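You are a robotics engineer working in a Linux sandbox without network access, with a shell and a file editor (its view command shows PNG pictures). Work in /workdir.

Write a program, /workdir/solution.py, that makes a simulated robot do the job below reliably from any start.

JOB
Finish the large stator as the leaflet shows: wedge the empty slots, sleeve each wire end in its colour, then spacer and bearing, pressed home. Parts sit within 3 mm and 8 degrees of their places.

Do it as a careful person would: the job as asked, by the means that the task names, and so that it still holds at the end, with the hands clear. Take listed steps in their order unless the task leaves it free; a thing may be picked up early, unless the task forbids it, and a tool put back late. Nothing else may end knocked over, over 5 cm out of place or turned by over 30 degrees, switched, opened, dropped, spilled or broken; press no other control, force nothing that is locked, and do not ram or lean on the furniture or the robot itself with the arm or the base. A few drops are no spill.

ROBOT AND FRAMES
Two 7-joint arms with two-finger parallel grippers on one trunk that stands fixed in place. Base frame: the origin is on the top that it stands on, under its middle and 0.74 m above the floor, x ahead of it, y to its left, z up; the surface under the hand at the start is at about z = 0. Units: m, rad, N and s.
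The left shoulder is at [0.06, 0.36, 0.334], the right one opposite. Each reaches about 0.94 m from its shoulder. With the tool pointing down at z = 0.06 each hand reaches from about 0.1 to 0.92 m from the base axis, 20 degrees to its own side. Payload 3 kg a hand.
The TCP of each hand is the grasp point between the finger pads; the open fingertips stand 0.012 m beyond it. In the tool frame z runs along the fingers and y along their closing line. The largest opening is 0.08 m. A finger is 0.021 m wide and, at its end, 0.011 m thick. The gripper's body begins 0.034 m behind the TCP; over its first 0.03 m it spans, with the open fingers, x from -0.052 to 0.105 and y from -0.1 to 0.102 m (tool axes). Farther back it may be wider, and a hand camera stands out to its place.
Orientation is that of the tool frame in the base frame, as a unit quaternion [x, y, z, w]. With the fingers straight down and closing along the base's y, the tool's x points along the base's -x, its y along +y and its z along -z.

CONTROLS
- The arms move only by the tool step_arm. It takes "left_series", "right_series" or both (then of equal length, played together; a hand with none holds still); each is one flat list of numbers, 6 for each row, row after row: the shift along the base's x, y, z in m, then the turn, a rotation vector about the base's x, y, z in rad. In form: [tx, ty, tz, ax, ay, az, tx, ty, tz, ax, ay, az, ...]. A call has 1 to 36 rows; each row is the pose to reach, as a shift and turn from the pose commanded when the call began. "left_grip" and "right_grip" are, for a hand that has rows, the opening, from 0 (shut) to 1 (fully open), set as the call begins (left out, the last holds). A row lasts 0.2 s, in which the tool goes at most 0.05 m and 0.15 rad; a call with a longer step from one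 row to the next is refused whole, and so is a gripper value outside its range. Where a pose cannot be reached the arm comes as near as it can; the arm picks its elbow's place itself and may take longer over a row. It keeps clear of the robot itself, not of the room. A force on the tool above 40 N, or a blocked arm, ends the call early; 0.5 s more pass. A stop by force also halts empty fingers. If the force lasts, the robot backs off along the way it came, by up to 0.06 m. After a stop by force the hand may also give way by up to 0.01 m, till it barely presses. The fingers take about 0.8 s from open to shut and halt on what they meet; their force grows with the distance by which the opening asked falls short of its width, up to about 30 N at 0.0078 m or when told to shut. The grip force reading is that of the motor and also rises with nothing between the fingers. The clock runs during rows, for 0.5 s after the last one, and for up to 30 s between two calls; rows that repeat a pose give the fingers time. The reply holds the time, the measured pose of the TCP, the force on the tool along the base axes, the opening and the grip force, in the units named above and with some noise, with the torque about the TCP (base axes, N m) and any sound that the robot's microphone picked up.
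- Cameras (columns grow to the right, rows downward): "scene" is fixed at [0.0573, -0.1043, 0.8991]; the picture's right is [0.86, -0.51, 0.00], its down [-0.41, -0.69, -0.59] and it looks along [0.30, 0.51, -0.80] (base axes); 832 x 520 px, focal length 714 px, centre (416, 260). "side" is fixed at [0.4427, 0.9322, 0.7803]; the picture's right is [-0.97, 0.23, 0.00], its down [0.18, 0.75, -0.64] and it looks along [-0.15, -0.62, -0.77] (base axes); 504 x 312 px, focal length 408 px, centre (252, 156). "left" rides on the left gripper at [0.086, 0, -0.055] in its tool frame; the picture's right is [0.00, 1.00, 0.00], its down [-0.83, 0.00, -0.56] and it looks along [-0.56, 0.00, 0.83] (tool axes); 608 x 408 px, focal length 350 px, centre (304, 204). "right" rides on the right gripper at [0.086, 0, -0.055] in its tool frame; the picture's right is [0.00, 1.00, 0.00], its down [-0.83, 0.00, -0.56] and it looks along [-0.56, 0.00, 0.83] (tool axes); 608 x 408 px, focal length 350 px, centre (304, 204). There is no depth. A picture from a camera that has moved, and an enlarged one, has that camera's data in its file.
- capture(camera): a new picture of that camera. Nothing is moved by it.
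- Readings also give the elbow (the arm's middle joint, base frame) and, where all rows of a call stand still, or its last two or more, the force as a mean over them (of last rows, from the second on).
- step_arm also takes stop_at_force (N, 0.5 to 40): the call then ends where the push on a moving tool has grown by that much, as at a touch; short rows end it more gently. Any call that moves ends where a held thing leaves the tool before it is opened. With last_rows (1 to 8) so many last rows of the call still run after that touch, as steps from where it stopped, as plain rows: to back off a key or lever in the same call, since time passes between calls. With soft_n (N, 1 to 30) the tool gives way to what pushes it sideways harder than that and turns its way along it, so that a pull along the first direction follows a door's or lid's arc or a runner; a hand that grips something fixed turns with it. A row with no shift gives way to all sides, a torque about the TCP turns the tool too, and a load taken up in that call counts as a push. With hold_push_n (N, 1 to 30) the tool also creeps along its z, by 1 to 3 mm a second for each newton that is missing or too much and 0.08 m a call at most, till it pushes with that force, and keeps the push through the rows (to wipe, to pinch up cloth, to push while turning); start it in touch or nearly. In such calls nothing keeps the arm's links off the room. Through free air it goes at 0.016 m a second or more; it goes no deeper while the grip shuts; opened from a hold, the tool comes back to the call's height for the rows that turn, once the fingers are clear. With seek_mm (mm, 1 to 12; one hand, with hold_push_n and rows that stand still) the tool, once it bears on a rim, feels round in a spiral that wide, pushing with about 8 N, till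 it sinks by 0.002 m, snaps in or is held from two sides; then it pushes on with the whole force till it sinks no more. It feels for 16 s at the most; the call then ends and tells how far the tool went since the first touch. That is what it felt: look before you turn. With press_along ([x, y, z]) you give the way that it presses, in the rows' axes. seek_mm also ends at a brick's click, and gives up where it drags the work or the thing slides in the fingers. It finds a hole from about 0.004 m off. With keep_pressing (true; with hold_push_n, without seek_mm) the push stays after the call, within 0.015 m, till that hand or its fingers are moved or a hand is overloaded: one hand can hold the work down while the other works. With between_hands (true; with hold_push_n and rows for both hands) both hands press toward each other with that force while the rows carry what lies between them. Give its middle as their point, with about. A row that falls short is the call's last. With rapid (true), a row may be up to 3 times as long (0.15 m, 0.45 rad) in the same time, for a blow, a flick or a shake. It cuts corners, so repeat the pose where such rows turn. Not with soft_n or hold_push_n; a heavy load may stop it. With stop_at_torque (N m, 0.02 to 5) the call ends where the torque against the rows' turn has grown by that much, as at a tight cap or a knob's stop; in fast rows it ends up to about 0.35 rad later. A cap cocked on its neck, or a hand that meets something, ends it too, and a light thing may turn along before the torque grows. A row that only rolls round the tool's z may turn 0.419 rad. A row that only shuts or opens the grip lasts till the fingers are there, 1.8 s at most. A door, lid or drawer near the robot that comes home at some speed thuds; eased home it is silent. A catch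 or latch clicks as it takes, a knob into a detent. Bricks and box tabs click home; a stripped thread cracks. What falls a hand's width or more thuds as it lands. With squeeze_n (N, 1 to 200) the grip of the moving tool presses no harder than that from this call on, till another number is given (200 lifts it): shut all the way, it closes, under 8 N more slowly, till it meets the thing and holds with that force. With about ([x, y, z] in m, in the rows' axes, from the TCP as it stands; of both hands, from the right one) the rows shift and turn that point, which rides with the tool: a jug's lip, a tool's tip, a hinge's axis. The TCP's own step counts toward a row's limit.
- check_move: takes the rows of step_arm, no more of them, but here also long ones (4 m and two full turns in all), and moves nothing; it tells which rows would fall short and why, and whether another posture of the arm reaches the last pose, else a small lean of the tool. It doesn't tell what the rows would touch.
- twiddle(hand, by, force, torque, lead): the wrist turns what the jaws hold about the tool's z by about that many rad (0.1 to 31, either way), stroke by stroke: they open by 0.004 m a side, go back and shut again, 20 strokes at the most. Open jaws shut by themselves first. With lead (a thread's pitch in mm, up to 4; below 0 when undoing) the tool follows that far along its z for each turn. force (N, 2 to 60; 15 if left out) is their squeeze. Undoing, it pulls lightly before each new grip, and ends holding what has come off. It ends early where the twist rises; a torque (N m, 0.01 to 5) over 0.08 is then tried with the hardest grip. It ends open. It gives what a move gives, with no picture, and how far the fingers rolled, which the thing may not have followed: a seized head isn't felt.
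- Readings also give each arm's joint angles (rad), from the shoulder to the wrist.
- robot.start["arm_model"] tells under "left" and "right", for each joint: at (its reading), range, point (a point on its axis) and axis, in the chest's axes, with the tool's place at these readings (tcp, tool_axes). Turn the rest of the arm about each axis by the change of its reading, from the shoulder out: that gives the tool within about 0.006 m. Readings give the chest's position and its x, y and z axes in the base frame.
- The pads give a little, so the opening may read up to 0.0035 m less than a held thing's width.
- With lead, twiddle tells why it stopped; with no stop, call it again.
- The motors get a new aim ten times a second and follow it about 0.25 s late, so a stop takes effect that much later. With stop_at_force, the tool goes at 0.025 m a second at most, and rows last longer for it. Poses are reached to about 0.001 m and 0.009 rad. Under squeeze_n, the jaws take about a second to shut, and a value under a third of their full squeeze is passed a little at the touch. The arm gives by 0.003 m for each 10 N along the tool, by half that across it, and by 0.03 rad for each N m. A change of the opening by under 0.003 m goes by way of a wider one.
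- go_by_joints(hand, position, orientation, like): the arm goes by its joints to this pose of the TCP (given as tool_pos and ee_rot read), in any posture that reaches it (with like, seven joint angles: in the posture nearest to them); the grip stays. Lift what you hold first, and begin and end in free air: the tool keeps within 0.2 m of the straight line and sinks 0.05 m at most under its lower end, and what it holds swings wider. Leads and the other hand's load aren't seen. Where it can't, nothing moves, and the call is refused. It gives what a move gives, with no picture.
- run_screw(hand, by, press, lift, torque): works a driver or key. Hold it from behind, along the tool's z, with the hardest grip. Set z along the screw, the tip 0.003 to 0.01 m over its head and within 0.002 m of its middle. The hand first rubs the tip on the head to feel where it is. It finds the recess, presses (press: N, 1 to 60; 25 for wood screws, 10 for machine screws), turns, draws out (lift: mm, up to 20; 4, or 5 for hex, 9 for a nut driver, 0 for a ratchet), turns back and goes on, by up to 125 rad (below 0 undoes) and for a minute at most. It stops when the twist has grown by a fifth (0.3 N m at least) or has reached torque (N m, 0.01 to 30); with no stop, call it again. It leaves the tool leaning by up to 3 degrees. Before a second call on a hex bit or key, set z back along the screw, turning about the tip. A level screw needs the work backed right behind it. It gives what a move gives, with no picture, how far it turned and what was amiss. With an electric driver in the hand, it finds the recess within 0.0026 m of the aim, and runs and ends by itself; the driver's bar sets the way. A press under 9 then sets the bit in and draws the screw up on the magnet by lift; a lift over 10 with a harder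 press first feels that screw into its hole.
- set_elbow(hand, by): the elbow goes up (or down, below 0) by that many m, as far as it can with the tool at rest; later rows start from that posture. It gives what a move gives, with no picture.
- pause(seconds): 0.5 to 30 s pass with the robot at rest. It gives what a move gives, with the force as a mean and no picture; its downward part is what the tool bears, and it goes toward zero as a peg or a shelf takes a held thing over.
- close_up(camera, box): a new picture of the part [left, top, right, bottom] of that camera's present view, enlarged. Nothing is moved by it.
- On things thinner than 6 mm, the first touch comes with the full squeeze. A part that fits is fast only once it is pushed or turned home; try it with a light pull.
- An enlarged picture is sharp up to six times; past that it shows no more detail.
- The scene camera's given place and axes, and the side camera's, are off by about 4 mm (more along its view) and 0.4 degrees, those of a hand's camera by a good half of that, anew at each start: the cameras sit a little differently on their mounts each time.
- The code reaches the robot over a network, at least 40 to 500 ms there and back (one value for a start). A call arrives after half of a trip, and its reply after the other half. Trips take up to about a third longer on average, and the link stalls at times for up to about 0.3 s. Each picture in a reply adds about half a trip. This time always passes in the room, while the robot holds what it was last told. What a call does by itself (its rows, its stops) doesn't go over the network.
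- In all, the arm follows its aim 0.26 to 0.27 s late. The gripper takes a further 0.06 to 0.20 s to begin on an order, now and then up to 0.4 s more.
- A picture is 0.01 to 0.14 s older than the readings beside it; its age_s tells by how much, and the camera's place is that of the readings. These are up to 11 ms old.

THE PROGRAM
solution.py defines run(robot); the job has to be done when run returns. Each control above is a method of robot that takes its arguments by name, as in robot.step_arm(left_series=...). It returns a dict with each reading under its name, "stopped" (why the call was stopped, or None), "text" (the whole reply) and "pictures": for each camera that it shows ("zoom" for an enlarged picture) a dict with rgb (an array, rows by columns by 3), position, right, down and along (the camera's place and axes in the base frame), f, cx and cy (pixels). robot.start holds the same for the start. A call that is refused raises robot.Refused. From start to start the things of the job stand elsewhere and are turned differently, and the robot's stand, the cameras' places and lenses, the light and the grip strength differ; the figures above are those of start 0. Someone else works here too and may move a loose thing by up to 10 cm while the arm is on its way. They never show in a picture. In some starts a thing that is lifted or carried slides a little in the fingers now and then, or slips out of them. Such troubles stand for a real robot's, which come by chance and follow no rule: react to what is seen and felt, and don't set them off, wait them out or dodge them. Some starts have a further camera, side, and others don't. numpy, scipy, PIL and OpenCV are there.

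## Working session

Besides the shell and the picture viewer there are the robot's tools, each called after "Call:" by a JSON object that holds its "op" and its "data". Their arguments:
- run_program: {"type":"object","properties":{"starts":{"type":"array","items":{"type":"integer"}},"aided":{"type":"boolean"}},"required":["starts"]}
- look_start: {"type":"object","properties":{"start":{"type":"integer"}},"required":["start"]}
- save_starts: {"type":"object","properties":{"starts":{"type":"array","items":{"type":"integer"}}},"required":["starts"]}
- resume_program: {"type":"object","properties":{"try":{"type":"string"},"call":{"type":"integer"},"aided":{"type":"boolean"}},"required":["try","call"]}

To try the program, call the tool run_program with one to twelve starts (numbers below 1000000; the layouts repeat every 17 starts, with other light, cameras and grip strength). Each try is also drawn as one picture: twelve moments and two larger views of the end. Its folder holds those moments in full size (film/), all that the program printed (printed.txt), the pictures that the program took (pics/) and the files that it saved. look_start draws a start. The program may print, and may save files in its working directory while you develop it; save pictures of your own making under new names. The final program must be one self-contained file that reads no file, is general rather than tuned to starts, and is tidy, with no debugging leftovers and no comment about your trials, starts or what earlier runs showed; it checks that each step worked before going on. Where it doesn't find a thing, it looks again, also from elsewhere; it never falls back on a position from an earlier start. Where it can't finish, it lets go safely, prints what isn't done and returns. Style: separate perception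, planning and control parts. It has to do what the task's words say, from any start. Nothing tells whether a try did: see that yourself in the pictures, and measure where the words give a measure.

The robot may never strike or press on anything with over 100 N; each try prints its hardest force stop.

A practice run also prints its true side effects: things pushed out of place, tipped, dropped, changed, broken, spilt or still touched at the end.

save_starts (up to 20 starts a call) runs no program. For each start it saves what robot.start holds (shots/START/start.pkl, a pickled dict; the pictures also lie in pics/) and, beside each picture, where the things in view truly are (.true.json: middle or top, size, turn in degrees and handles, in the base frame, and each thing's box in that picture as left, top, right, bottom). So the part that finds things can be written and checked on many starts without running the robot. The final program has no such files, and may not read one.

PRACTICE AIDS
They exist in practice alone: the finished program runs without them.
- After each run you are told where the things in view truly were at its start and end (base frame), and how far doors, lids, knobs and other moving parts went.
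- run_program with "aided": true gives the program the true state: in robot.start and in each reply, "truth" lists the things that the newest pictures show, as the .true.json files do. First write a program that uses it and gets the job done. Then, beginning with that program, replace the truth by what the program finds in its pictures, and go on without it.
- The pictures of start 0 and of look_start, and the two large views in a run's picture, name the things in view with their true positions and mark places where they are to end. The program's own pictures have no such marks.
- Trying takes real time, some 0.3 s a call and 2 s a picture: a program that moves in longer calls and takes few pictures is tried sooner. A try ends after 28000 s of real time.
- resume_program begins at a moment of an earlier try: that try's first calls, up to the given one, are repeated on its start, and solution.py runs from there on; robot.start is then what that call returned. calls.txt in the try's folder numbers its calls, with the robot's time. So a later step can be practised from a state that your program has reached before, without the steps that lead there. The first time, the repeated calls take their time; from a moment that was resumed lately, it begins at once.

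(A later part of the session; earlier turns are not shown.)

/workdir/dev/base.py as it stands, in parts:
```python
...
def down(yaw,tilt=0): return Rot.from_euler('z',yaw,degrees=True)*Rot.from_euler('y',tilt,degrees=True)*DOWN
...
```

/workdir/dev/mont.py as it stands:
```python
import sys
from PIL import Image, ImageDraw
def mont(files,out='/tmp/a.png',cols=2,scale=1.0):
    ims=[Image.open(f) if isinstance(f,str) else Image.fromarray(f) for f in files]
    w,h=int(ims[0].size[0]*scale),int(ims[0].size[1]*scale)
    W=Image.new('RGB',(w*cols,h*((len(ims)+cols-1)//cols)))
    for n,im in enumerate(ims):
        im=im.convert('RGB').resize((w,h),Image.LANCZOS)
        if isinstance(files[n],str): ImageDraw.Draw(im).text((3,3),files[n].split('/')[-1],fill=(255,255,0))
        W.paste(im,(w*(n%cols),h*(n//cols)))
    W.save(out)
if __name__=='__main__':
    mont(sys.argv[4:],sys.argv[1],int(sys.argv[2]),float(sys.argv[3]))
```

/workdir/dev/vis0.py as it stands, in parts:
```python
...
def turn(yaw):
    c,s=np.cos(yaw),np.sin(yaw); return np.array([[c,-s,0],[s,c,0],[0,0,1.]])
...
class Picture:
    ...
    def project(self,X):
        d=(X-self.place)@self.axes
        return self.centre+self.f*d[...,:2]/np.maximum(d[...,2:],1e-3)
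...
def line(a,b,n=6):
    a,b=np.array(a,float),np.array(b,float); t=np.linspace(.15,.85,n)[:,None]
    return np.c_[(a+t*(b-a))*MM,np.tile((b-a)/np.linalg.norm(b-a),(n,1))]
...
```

Call:
{"op": "resume_program", "data": {"try": "runs/008_start5", "call": 196, "aided": true}}

```text
start 5: the program ran to its end; ended at 400 s after 56 calls; force stops 1, the hardest at 41 N; side effects: none; picture: runs/009_start5/film.png
truly, at the start (base frame, m): red sleeve middle [0.444, -0.014, 0.03], turned -105.0 degrees; yellow sleeve middle [0.423, -0.091, 0.03], turned -105.0 degrees; blue sleeve middle [0.454, 0.025, 0.03], turned -105.0 degrees; black sleeve middle [0.434, -0.053, 0.03], turned -105.0 degrees; slot wedge middle [0.379, 0.416, 0.02], turned -119.0 degrees; slot wedge middle [0.36, 0.381, 0.02], turned -119.0 degrees; slot wedge middle [0.341, 0.346, 0.02], turned -119.0 degrees; slot wedge middle [0.321, 0.311, 0.02], turned -119.0 degrees; brass spacer middle [0.471, 0.256, 0.006], turned 6.0 degrees; shielded bearing middle [0.277, 0.049, 0.005], turned 122.0 degrees; stator leaflet middle [0.618, 0.196, 0.133], turned -91.0 degrees; folded blue shorts middle [0.33, 0.683, 0.024], turned -89.0 degrees; folded grey shorts middle [0.324, 0.674, 0.008], turned -91.0 degrees; large stator middle [0.36, 0.17, 0.061], turned -90.0 degrees; sleeve rack middle [0.439, -0.033, 0.014], turned -105.0 degrees; wedge rack middle [0.35, 0.363, 0.008], turned -119.0 degrees
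truly, at the end (base frame, m): red sleeve middle [0.444, -0.014, 0.03], turned -104.0 degrees; yellow sleeve middle [0.423, -0.091, 0.03], turned -105.0 degrees; blue sleeve middle [0.455, 0.025, 0.03], turned -105.0 degrees; black sleeve middle [0.434, -0.053, 0.03], turned -105.0 degrees; slot wedge middle [0.415, 0.17, 0.059], turned 180.0 degrees; slot wedge middle [0.36, 0.381, 0.02], turned -119.0 degrees; slot wedge middle [0.341, 0.346, 0.02], turned -119.0 degrees; slot wedge middle [0.322, 0.311, 0.02], turned -119.0 degrees; brass spacer middle [0.36, 0.169, 0.083], turned 12.0 degrees; shielded bearing middle [0.36, 0.17, 0.094], turned 65.0 degrees; large stator middle [0.36, 0.17, 0.061], turned -90.0 degrees; wedge rack middle [0.351, 0.363, 0.008], turned -119.0 degrees; stator leaflet middle [0.618, 0.196, 0.133], turned -91.0 degrees; sleeve rack middle [0.439, -0.033, 0.014], turned -105.0 degrees; yellow screwdriver middle [0.505, -0.532, 0.083], turned -90.0 degrees; cover screw middle [0.505, -0.435, 0.041], turned -90.0 degrees
-0.183, -0.798, 2.861, -0.319, 0.426, 0.784]
dn t=356.0 p=[0.3611, 0.17, 0.1283] F=[0.0, 0.0, -1.0] T=[-0.01, -0.02, 0.0] w=0.0305 g=29.8
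dn t=357.2 p=[0.3602, 0.1691, 0.1264] F=[-2.1, 0.9, 5.3] T=[0.01, 0.1, 0.0] w=0.0305 g=30.4
dn t=358.5 p=[0.3595, 0.1696, 0.1209] F=[-2.6, 0.9, 2.0] T=[0.04, -0.01, 0.0] w=0.0305 g=30.1
dn t=359.8 p=[0.3594, 0.1697, 0.1194] F=[-1.7, 1.5, 3.7] T=[0.01, -0.03, 0.02] w=0.0305 g=29.7
dn t=361.1 p=[0.3594, 0.1696, 0.1182] F=[-6.5, 4.4, 10.1] T=[0.07, 0.01, -0.01] w=0.0305 g=29.8
{'name': 'shielded bearing', 'centre': [0.36, 0.17, 0.109], 'size': [0.032, 0.032, 0.01], 'yaw': 66.0, 'tilt': 10, 'foot_top_z': [0.1, 0.117]}
open t=364.3 p=[0.3593, 0.1697, 0.1177] F=[0.0, -0.6, -1.0] T=[-0.03, 0.02, 0.01] w=0.0387 g=0.1
settle7 t=378.8 p=[0.3599, 0.1694, 0.1298] F=[-0.1, -0.3, 1.2] T=[0.03, -0.01, -0.02] w=0.0144 g=0.0 err=[ 0.1 -0.2 -0.2] [4. 2. 6.] q=[1.274, -0.171, -0.78, 2.859, -0.3, 0.426, 0.782]
   ! heard: snap
   ! stopped in row 9 (left hand): the force on the tool changed by as much as was asked; the commanded pose now lies on the row's line, as far along as the tool got
touch t=381.3 p=[0.3597, 0.1694, 0.1119] F=[0.2, -0.2, -0.1] T=[-0.07, 0.02, 0.01] w=0.0144 g=0.0
press t=382.8 p=[0.3601, 0.1692, 0.1113] F=[-0.7, -0.3, 0.6] T=[-0.03, 0.0, 0.01] w=0.0144 g=0.2
press t=384.4 p=[0.3601, 0.1691, 0.1113] F=[-1.9, 1.2, 4.1] T=[-0.02, 0.0, 0.04] w=0.0143 g=0.0
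press t=385.8 p=[0.3601, 0.1691, 0.1112] F=[-2.6, 2.0, 7.5] T=[-0.07, -0.01, -0.05] w=0.0146 g=0.1
press t=387.3 p=[0.3602, 0.1691, 0.1112] F=[-6.4, 1.0, 12.2] T=[-0.05, 0.01, -0.08] w=0.0147 g=0.0
press t=388.8 p=[0.3602, 0.1691, 0.1112] F=[-7.7, 2.3, 16.2] T=[0.01, 0.03, 0.0] w=0.0147 g=0.0
press t=390.3 p=[0.3601, 0.169, 0.1112] F=[-8.1, 4.8, 20.1] T=[-0.03, 0.05, -0.02] w=0.0147 g=0.1
press t=391.7 p=[0.3601, 0.169, 0.1112] F=[-7.0, 3.8, 23.7] T=[-0.02, 0.06, -0.01] w=0.0147 g=0.0
press t=393.2 p=[0.3602, 0.169, 0.1112] F=[-11.0, 1.9, 27.9] T=[-0.01, 0.09, -0.01] w=0.0147 g=0.0
   ! stopped in row 3 (left hand): the force on the tool passed its limit at 41 N (the readings are from after the stop); the commanded pose is now the measured one
press t=394.4 p=[0.3606, 0.169, 0.1114] F=[-0.5, 0.9, 0.2] T=[0.0, 0.0, 0.02] w=0.0145 g=0.0
{'name': 'shielded bearing', 'centre': [0.36, 0.17, 0.094], 'size': [0.032, 0.032, 0.01], 'yaw': 65.0, 'tilt': 0, 'foot_top_z': [0.089, 0.099]}
up t=397.8 p=[0.3621, 0.1692, 0.1406] F=[-0.5, -0.3, -0.2] T=[-0.01, 0.0, 0.03] w=0.0145 g=0.0
```

```bash
cd /workdir; cd $(ls -d runs/* | tail -1); head -22 printed.txt | cut -c1-150; tail -1 calls.txt; python3 ../../dev/mont.py /tmp/a.png 2 0.8 b1d.png b2.png b4.png b5.png
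```

```text
 t=314.4 p=[0.3609, 0.1691, 0.0884] F=[-3.6, 2.4, 10.9] T=[0.03, -0.01, 0.0] w=0.0207 g=29.8
 t=317.1 p=[0.3608, 0.1691, 0.0884] F=[0.0, 0.4, -0.2] T=[-0.01, 0.01, -0.02] w=0.0274 g=0.2
 t=319.1 p=[0.3594, 0.1689, 0.116] F=[0.0, 0.1, 0.7] T=[-0.03, 0.0, 0.0] w=0.0274 g=0.1
bearing [276.28912868  48.34850202] 0.1045315742830501 0.8629012219810814
settle2 t=334.1 p=[0.2763, 0.0485, 0.0154] F=[-0.4, 0.4, 0.6] T=[-0.03, -0.02, 0.01] w=0.0477 g=0.1 err=[0.  0.2 0.9] [ 0. -4. -6.] q=[1.122, 0.363, -
shut t=336.8 p=[0.2763, 0.0485, 0.0152] F=[0.1, 0.3, 0.8] T=[0.0, -0.02, 0.03] w=0.0305 g=30.1
off [ 0.1699491  -0.02379937 15.19979015]
up t=339.1 p=[0.2736, 0.0488, 0.1655] F=[0.2, -0.2, 0.0] T=[0.02, 0.01, 0.03] w=0.0305 g=30.2
settle7 t=354.7 p=[0.3602, 0.1693, 0.1314] F=[0.1, -0.3, -1.5] T=[0.02, 0.03, 0.04] w=0.0305 g=30.0 err=[ 0.2 -0.3  0.7] [-2. -2. -4.] q=[1.286, -0.18
dn t=356.0 p=[0.3611, 0.17, 0.1283] F=[0.0, 0.0, -1.0] T=[-0.01, -0.02, 0.0] w=0.0305 g=29.8
dn t=357.2 p=[0.3602, 0.1691, 0.1264] F=[-2.1, 0.9, 5.3] T=[0.01, 0.1, 0.0] w=0.0305 g=30.4
dn t=358.5 p=[0.3595, 0.1696, 0.1209] F=[-2.6, 0.9, 2.0] T=[0.04, -0.01, 0.0] w=0.0305 g=30.1
dn t=359.8 p=[0.3594, 0.1697, 0.1194] F=[-1.7, 1.5, 3.7] T=[0.01, -0.03, 0.02] w=0.0305 g=29.7
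dn t=361.1 p=[0.3594, 0.1696, 0.1182] F=[-6.5, 4.4, 10.1] T=[0.07, 0.01, -0.01] w=0.0305 g=29.8
{'name': 'shielded bearing', 'centre': [0.36, 0.17, 0.109], 'size': [0.032, 0.032, 0.01], 'yaw': 66.0, 'tilt': 10, 'foot_top_z': [0.1, 0.117]}
open t=364.3 p=[0.3593, 0.1697, 0.1177] F=[0.0, -0.6, -1.0] T=[-0.03, 0.02, 0.01] w=0.0387 g=0.1
settle7 t=378.8 p=[0.3599, 0.1694, 0.1298] F=[-0.1, -0.3, 1.2] T=[0.03, -0.01, -0.02] w=0.0144 g=0.0 err=[ 0.1 -0.2 -0.2] [4. 2. 6.] q=[1.274, -0.171,
   ! heard: snap
   ! stopped in row 9 (left hand): the force on the tool changed by as much as was asked; the commanded pose now lies on the row's line, as far along 
touch t=381.3 p=[0.3597, 0.1694, 0.1119] F=[0.2, -0.2, -0.1] T=[-0.07, 0.02, 0.01] w=0.0144 g=0.0
press t=382.8 p=[0.3601, 0.1692, 0.1113] F=[-0.7, -0.3, 0.6] T=[-0.03, 0.0, 0.01] w=0.0144 g=0.2
press t=384.4 p=[0.3601, 0.1691, 0.1113] F=[-1.9, 1.2, 4.1] T=[-0.02, 0.0, 0.04] w=0.0143 g=0.0
252 399.9 s close_up
```

View /tmp/a.png

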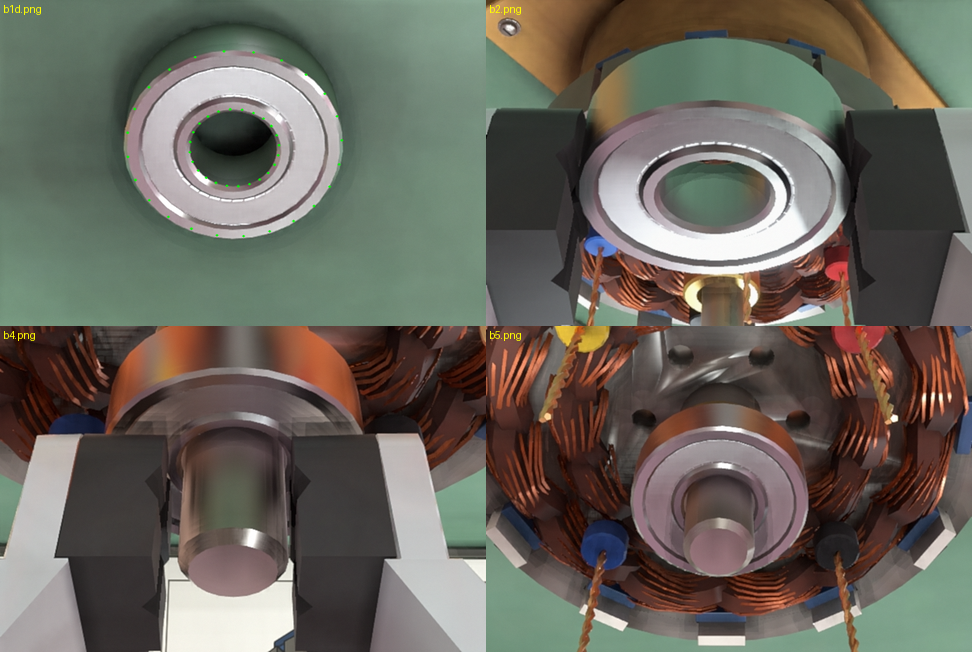

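```bash
cd /workdir
for r in 007 008; do sed -n '74,78p;108,116p;143p' runs/${r}_start5/calls.txt | tr '\n' ';'; echo; done; python3 dev/mont.py /tmp/a.png 2 0.7 runs/008_start5/film/04_192s.png runs/008_start5/film/05_215s.png $(ls runs/007_start5/film/*.png | sed -n '9p;11p')
```

```text
74 121.5 s step_arm;75 122.9 s step_arm;76 124.3 s pause;77 125.3 s step_arm;78 127.0 s step_arm;108 173.2 s step_arm;109 176.6 s step_arm;110 178.9 s step_arm;111 179.2 s capture;112 180.0 s close_up;113 182.7 s step_arm;114 184.0 s step_arm;115 186.9 s step_arm;116 188.9 s step_arm;143 224.2 s capture;
74 121.5 s step_arm;75 122.9 s step_arm;76 124.3 s pause;77 125.2 s step_arm;78 126.8 s step_arm;108 171.9 s step_arm;109 175.3 s step_arm;110 177.7 s step_arm;111 177.8 s capture;112 178.6 s close_up;113 181.3 s step_arm;114 182.6 s step_arm;115 184.2 s step_arm;116 186.2 s step_arm;143 220.8 s capture;
```

View /tmp/a.png

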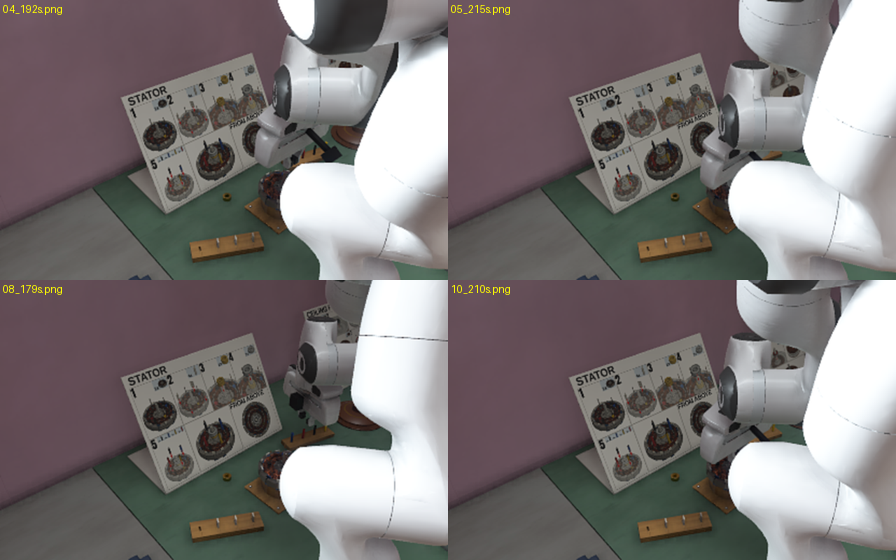

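```bash
cd /workdir
cat > dev/ov.py <<'E'
exec(open('dev/base.py').read()); exec(open('dev/vis0.py').read())
import sys; sys.path.insert(0,'dev'); from mont import mont
np.set_printoptions(suppress=True,precision=3)
def load(f):
    d=json.load(open(f+'.json')); d['rgb']=np.array(Image.open(f+'.png')); return Picture(d)
def box(im,p,lo,hi,R,o,col=(0,255,0)):
    C=np.array([[x,y,z] for x in(lo[0],hi[0]) for y in(lo[1],hi[1]) for z in(lo[2],hi[2])])@R.T+o
    u=p.project(C)
    for i in range(8):
        for b in(1,2,4):
            if not i&b: cv2.line(im,tuple(u[i].round().astype(int)),tuple(u[i|b].round().astype(int)),col,1)
if __name__=='__main__':
    ims=[]
    for i,(y,t) in enumerate(((0,[0.3997,0.2503,0.2997]),(90,[0.3996,0.2505,0.3012]))):
        p=load('runs/008_start5/h%d'%i); im=p.rgb.copy(); R=down(y).as_matrix()
        for lo,hi in [((-.0105,.04,-.008),(.0105,.051,.012)),((-.0105,.04,-.04),(.0105,.067,-.008)),((-.035,-.103,-.11),(.035,.103,-.034)),((-.052,-.02,-.085),(-.03,.02,-.034)),((.03,-.02,-.11),(.112,.02,-.034)),((-.05,-.05,-.28),(.05,.05,-.11))]:
            box(im,p,lo,hi,R,np.array(t))
        ims.append(cv2.resize(im[20:400,170:470],None,fx=1.7,fy=1.7))
    mont(ims,'/tmp/a.png',2)
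    ims=[]
    for i in (3,10,15,16):
        s=pickle.load(open(f'shots/{i}/start.pkl','rb')); p=Picture(s['pictures']['scene']); im=p.rgb.copy()
        box(im,p,(-.05,-.05,0),(.05,.05,.1),np.eye(3),0); box(im,p,(-.02,-.02,.1),(.02,.02,.5),np.eye(3),0,(255,0,0))
        box(im,p,(-.15,-.1,0),(.075,.1,.14),np.eye(3),np.array([.06,.36,0]))
        import glob
        for f in glob.glob(f'shots/{i}/pics/*scene.true.json'):
            for t in json.load(open(f))['things']:
                if t['name']=='stator leaflet':
                    R=turn(np.radians(t['yaw']+90)); o=np.r_[t['centre'][:2],0]
                    u=p.project(np.array([[-.0965,-.21,0],[-.0965,.21,0],[.042,.21,.265],[.042,-.21,.265]])@R.T+o); cv2.polylines(im,[u.round().astype(np.int32)],True,(0,0,255),1)
        ims.append(im)
    mont(ims,'/tmp/b.png',2,.75)
E
python3 dev/ov.py
```

```text
(no output)
```

View /tmp/a.png

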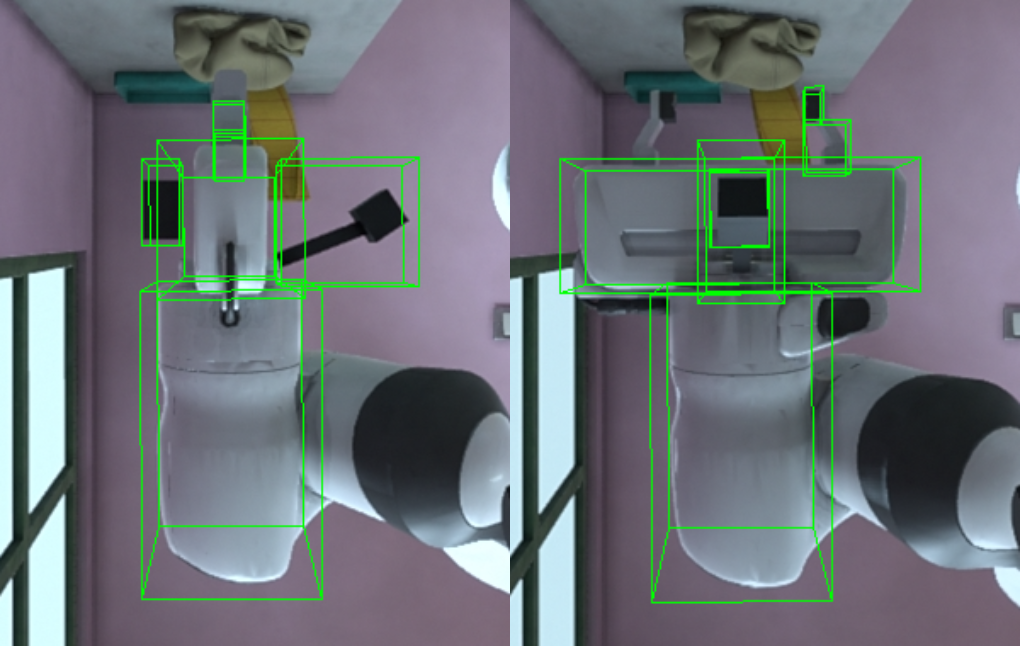

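View /tmp/b.png

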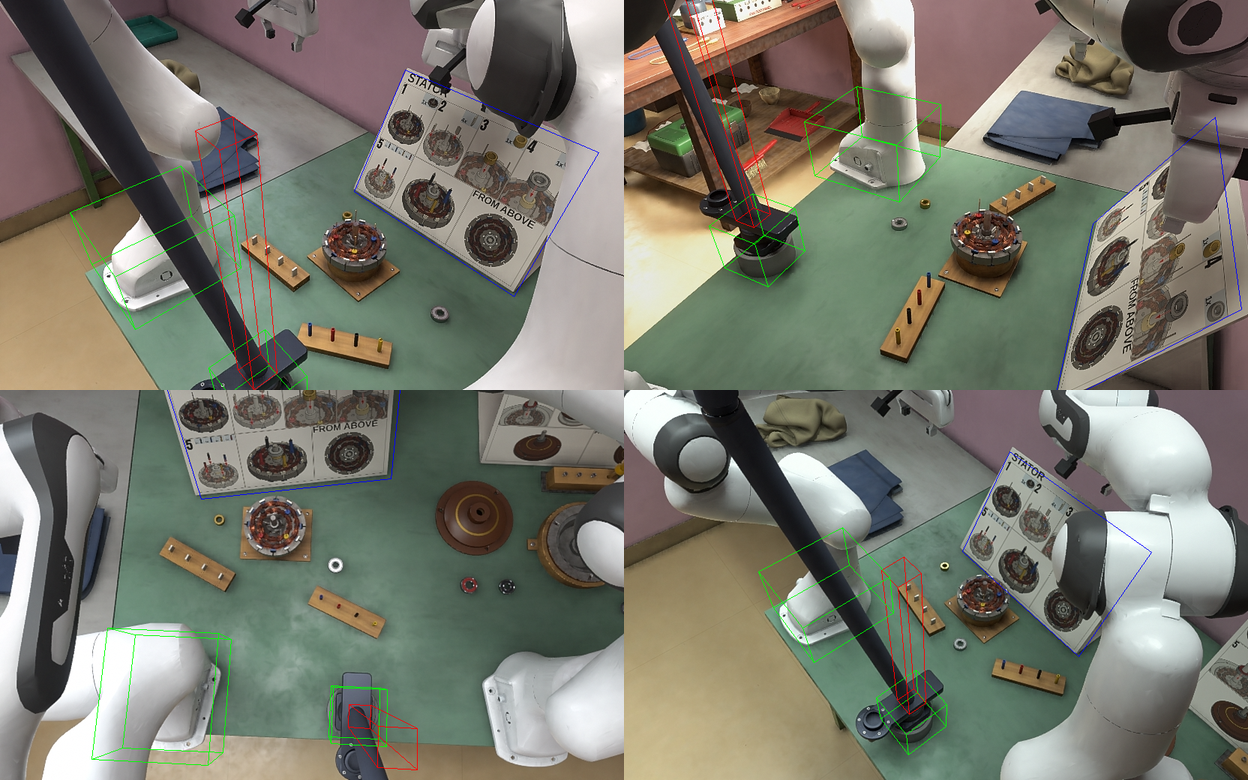

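```bash
cd /workdir; ls; ls dev runs; wc -l dev/*.py
```

```text
dev
pics
runs
shots
solution.py
start0
dev:
base.py
exp_common.py
geofit.py
geofit2.py
mont.py
ov.py
rough.py
t1.py
vis0.py

runs:
002_start0
003_start5
004_start4
005_start5
006_start5
007_start5
008_start5
009_start5
   57 dev/base.py
   13 dev/exp_common.py
   69 dev/geofit.py
   73 dev/geofit2.py
   13 dev/mont.py
   32 dev/ov.py
   27 dev/rough.py
    8 dev/t1.py
  104 dev/vis0.py
  396 total
```

```bash
cd /workdir; cat dev/base.py dev/vis0.py dev/exp_common.py
```

```text
import numpy as np, cv2, pickle, json
from scipy.spatial.transform import Rotation as Rot
from PIL import Image
DOWN = Rot.from_quat([0,1,0,0])
def down(yaw,tilt=0): return Rot.from_euler('z',yaw,degrees=True)*Rot.from_euler('y',tilt,degrees=True)*DOWN
class Arm:
    def __init__(s, robot, hand):
        s.r=robot; s.h=hand; s.last=robot.start
    @property
    def p(s): return np.array(s.last[s.h+'_tool_pos'])
    @property
    def R(s): return Rot.from_quat(s.last[s.h+'_ee_rot'])
    @property
    def F(s): return np.array(s.last[s.h+'_contact_force'])
    def rel(s,d=(0,0,0),w=(0,0,0),grip=None,step=0.04,astep=0.13,hold=0,**kw):
        d=np.array(d,float); w=np.array(w,float)
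        n=max(1,int(np.ceil(max(np.linalg.norm(d)/step,np.linalg.norm(w)/astep))))
        assert n+hold<=36,n
        rows=[np.r_[d,w]*(i+1)/n for i in range(n)]+[np.r_[d,w]]*hold
        a={s.h+'_series':[float(x) for x in np.ravel(rows)]}
        if grip is not None: a[s.h+'_grip']=grip
        o=s.r.step_arm(**a,**kw); s.last=o
        for l in o['text'].split('\n'):
            k=l.split(':')[0]
            if not (k.startswith(('left_','right_','chest','time')) or 'joints allow' in l or 'stops so far' in l): print('   !',l)
        return o
    def move(s,p=None,R=None,**kw):
        d=np.zeros(3) if p is None else np.array(p,float)-s.p
        w=np.zeros(3) if R is None else (R*s.R.inv()).as_rotvec()
        return s.rel(d,w,**kw)
    def fine(s,p,R,n=3,**kw):
        for i in range(n):
            s.move(p,R,hold=2,**kw)
            e=(s.p-p)*1000; a=(s.R*R.inv()).as_rotvec()*1000
            if np.abs(e).max()<0.16 and np.abs(a).max()<3: break
        s.show('fine%d'%i,p,R)
    def show(s,tag='',p=None,R=None):
        o=s.last; h=s.h
        t='%s t=%.1f p=%s F=%s T=%s w=%.4f g=%.1f'%(tag,o['time'],o[h+'_tool_pos'],o[h+'_contact_force'],o[h+'_torque'],o[h+'_width'],o[h+'_grasp_force'])
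        if p is not None: t+=' err=%s %s q=%s'%(np.round((s.p-p)*1000,1),np.round((s.R*R.inv()).as_rotvec()*1000),o[h+'_joint angles'])
        print(t)
    def zoom(s,name,P=None,k=1):
        if P is None: u,v=304,204
        else:
            d=s.R.inv().apply(np.array(P)-s.p)-[0.086,0,-0.055]
            z=d@[-0.5611,0,0.8277]; u=304+349.6*d[1]/z; v=204+349.6*(d@[-0.8277,0,-0.5611])/z
        w,h=304/k,204/k
        u=np.clip(u,w,608-w); v=np.clip(v,h,408-h)
        if k==1: o=s.r.capture(camera=s.h); pic=o['pictures'][s.h]
        else: o=s.r.close_up(camera=s.h,box=[int(u-w),int(v-h),int(u+w),int(v+h)]); pic=o['pictures']['zoom']
        save(name,pic,o); return pic
def save(name,pic,o=None):
    Image.fromarray(pic['rgb']).save(name+'.png')
    d={k:(v.tolist() if hasattr(v,'tolist') else v) for k,v in pic.items() if k!='rgb'}
    if o: d['read']={k:v for k,v in o.items() if k not in('pictures','text','truth')}
    json.dump(d,open(name+'.json','w'))
def truth(o,name): return [t for t in o['truth'] if name in t['name']]
MM=1e-3
CAMERA_PLACE=np.array([0.086,0,-0.055])
def turn(yaw):
    c,s=np.cos(yaw),np.sin(yaw); return np.array([[c,-s,0],[s,c,0],[0,0,1.]])
def rotation(v): return Rot.from_rotvec(v).as_matrix()
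class Picture:
    def __init__(self,data,mount=np.zeros(6)):
        self.rgb=np.asarray(data['rgb'])
        self.told_axes=Rot.from_matrix(np.array([data['right'],data['down'],data['along']]).T).as_matrix()
        self.told_place=np.array(data['position'],float)
        self.f=data['f']; self.centre=np.array([data['cx'],data['cy']])-.5
        self.smooth=cv2.GaussianBlur(self.rgb.astype(np.float32),(0,0),0.8)
        self.set_mount(mount)
    def set_mount(self,m):
        self.place=self.told_place+self.told_axes@m[:3]; self.axes=self.told_axes@rotation(m[3:])
    def project(self,X):
        d=(X-self.place)@self.axes
        return self.centre+self.f*d[...,:2]/np.maximum(d[...,2:],1e-3)
    def scale(self,X): return self.f/((X-self.place)@self.axes[:,2])
    def inside(self,u,m=0):
        h,w=self.rgb.shape[:2]
        return (u[...,0]>=m)&(u[...,0]<=w-1-m)&(u[...,1]>=m)&(u[...,1]<=h-1-m)
    def frame(self,X,T):
        u=self.project(X); t=self.project(X+T*1e-4)-u; t/=np.linalg.norm(t,axis=1,keepdims=True)+1e-12
        return u,t,t[:,::-1]*[-1,1]
    def find_edges(self,X,T,reach):
        u,t,n=self.frame(X,T); r=max(2.,reach*np.median(self.scale(X)))
        s=np.arange(-np.ceil(r)-1,np.ceil(r)+1.1,.5); pr=0
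        for o in(-1.5,0,1.5):
            q=(u[:,None]+s[None,:,None]*n[:,None]+o*t[:,None]).astype(np.float32)
            pr=pr+cv2.remap(self.smooth,q[...,0],q[...,1],cv2.INTER_CUBIC)/3
        G=np.linalg.norm(pr[:,2:]-pr[:,:-2],axis=2); j=G.argmax(1)
        ok=self.inside(u,r+3)&(j>0)&(j<G.shape[1]-1)&(G.max(1)>5)
        j=np.clip(j,1,G.shape[1]-2); i=np.arange(len(j)); a,b,d=G[i,j-1],G[i,j],G[i,j+1]
        off=s[j+1]+.25*(a-d)/np.minimum(a-2*b+d,-1e-6)
        return ok,u+off[:,None]*n,n
    def draw(self,X,name=None):
        im=self.rgb.copy()
        for u in self.project(X): cv2.circle(im,tuple(np.round(np.clip(u,-1e4,1e4)*8).astype(int)),8,(0,255,0),-1,cv2.LINE_AA,3)
        if name: Image.fromarray(im).save(name+'.png')
        return im
def line(a,b,n=6):
    a,b=np.array(a,float),np.array(b,float); t=np.linspace(.15,.85,n)[:,None]
    return np.c_[(a+t*(b-a))*MM,np.tile((b-a)/np.linalg.norm(b-a),(n,1))]
def arc(c,r,n=24,a0=0,a1=360):
    a=np.radians(np.linspace(a0,a1,n,endpoint=False))
    return np.c_[(np.array(c)+r*np.c_[np.cos(a),np.sin(a),0*a])*MM,-np.sin(a),np.cos(a),0*a]
def rect(i,o,w,z,n=6): return np.vstack([line((i,-w,z),(i,w,z),n),line((o,-w,z),(o,w,z),n),line((i,w,z),(o,w,z),n//2),line((i,-w,z),(o,-w,z),n//2)])
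def placed(E,R,p): return np.c_[E[:,:3]@R.T+p,E[:,3:]@R.T]
def stator_edges():
    o=[]
    for k in range(12):
        e=[arc((0,0,65),62.5,8,5,28)]
        if k%3==0: e+=[rect(50.58,53.6,6.17,67.95)]+[line((58.5,s*1.46,65),(62,s*1.46,65),3) for s in(-1,1)]
        else: e+=[rect(53.9,57.14,5.8,73.05)]
        o.append(placed(np.vstack(e),turn(np.radians(30*k)),0))
    for k in range(4): o.append(placed(arc((36.02,0,77.55),4.97),turn(np.radians(45+90*k)),0))
    return np.vstack(o)
def fit(pics,model,x,sigma,reaches):
    x0=np.array(x,float); x=x0.copy(); sigma=np.array(sigma,float)
    for reach in reaches:
        found=[]
        for p in pics:
            E=model(x,p); ok,q,n=p.find_edges(E[:,:3],E[:,3:],reach); found.append((ok,q[ok],n[ok]/p.scale(E[ok,:3])[:,None]))
        def gaps(x):
            r=[]
            for p,(ok,q,n) in zip(pics,found):
                E=model(x,p); r.append(((p.project(E[ok,:3])-q)*n).sum(1))
            return np.concatenate(r)
        soft=max(reach/5,0.08*MM)
        r0=gaps(x); J=np.array([(gaps(x+1e-5*e)-r0)/1e-5 for e in np.eye(len(x))]).T; d=np.zeros(len(x))
        for _ in range(8):
            r=r0+J@d; w=1/(1+(r/soft)**2)/(0.2*MM)**2
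            H=J.T@(J*w[:,None])+np.diag(sigma**-2.)
            d-=np.linalg.solve(H,J.T@(w*r)+(x+d-x0)/sigma**2)
        x=x+d
    r=gaps(x)
    return x,np.median(np.abs(r)),np.sqrt(np.diag(np.linalg.inv(H)))
def search(p,E,span,step):
    g=np.arange(-span,span+1e-9,step); off=np.array([(a,b,0) for a in g for b in g])
    gx=cv2.Sobel(p.smooth,-1,1,0)/8; gy=cv2.Sobel(p.smooth,-1,0,1)/8
    J=np.dstack([(gx*gx).sum(2),(gx*gy).sum(2),(gy*gy).sum(2)]); J=cv2.GaussianBlur(J,(0,0),max(.7,step*np.median(p.scale(E[:,:3]))*.4))
    u,t,n=p.frame(E[:,:3],E[:,3:]); U=p.project(E[None,:,:3]+off[:,None]).astype(np.float32)
    j=cv2.remap(J,U[...,0],U[...,1],cv2.INTER_LINEAR)
    al=j[...,0]*n[:,0]**2+2*j[...,1]*n[:,0]*n[:,1]+j[...,2]*n[:,1]**2; tr=j[...,0]+j[...,2]
    s=((2*al-tr)/(tr+60)).mean(1); k=s.argmax(); return off[k],s[k]
def calibrate(pics,C):
    E=stator_edges(); d,s=search(pics[0],placed(E,np.eye(3),C),8*MM,.7*MM)
    # each picture on its own, then together
    def model(x,p):
        p.set_mount(x[4:]); return placed(E,turn(x[3]),x[:3])
    cs=[]
    for p in pics:
        d,s=search(p,placed(E,np.eye(3),C),8*MM,.7*MM); cs.append(C+d)
    def res(x):
        r=[]
        for p,c in zip(pics,cs):
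            p.set_mount(np.zeros(6)); a=p.project(E[::10,:3]+c); m=model(x,p); r.append((p.project(m[::10,:3])-a).ravel())
        return np.r_[np.concatenate(r),x[2]*3e3,x[3]*1e3,x[4:7]*1e3,x[7:]*500]
    from scipy.optimize import least_squares
    x=least_squares(res,np.r_[C,np.zeros(7)],x_scale=1e-3).x
    x,m,sd=fit(pics,model,x,[.01,.01,.001,.02]+[.003]*3+[.005]*3,np.array([2,1.5,1,.7,.5,.4])*MM)
    print('calib',np.round(x*1000,2),'med',round(m*1000,3),'sd',np.round(sd*1000,2))
    return x
np.set_printoptions(suppress=True,linewidth=200)
def shot(A,name,P=None,k=1,mount=np.zeros(6)): return Picture(A.zoom(name,P,k),mount)
def calib(A,C,yaws=(0,-90,-150)):
    pics=[]
    for i,y in enumerate(yaws):
        A.move(C+[0,0,0.17],down(y),hold=4); pics.append(shot(A,'c%d'%i,C+[0,0,0.07],1.4))
    x=calibrate(pics,C); return x[:3],x[3],x[4:]
def settle(A,p,R,tol=0.3,n=8):
    for i in range(n):
        e=(p-A.p)
        if np.linalg.norm(e[:2])<tol*MM and abs(e[2])<1.2*MM: break
        A.move(A.p+e*(1 if i==0 else 0.7),R if i==0 else None,hold=1,step=0.01)
    A.show('settle%d'%i,p,R)
```

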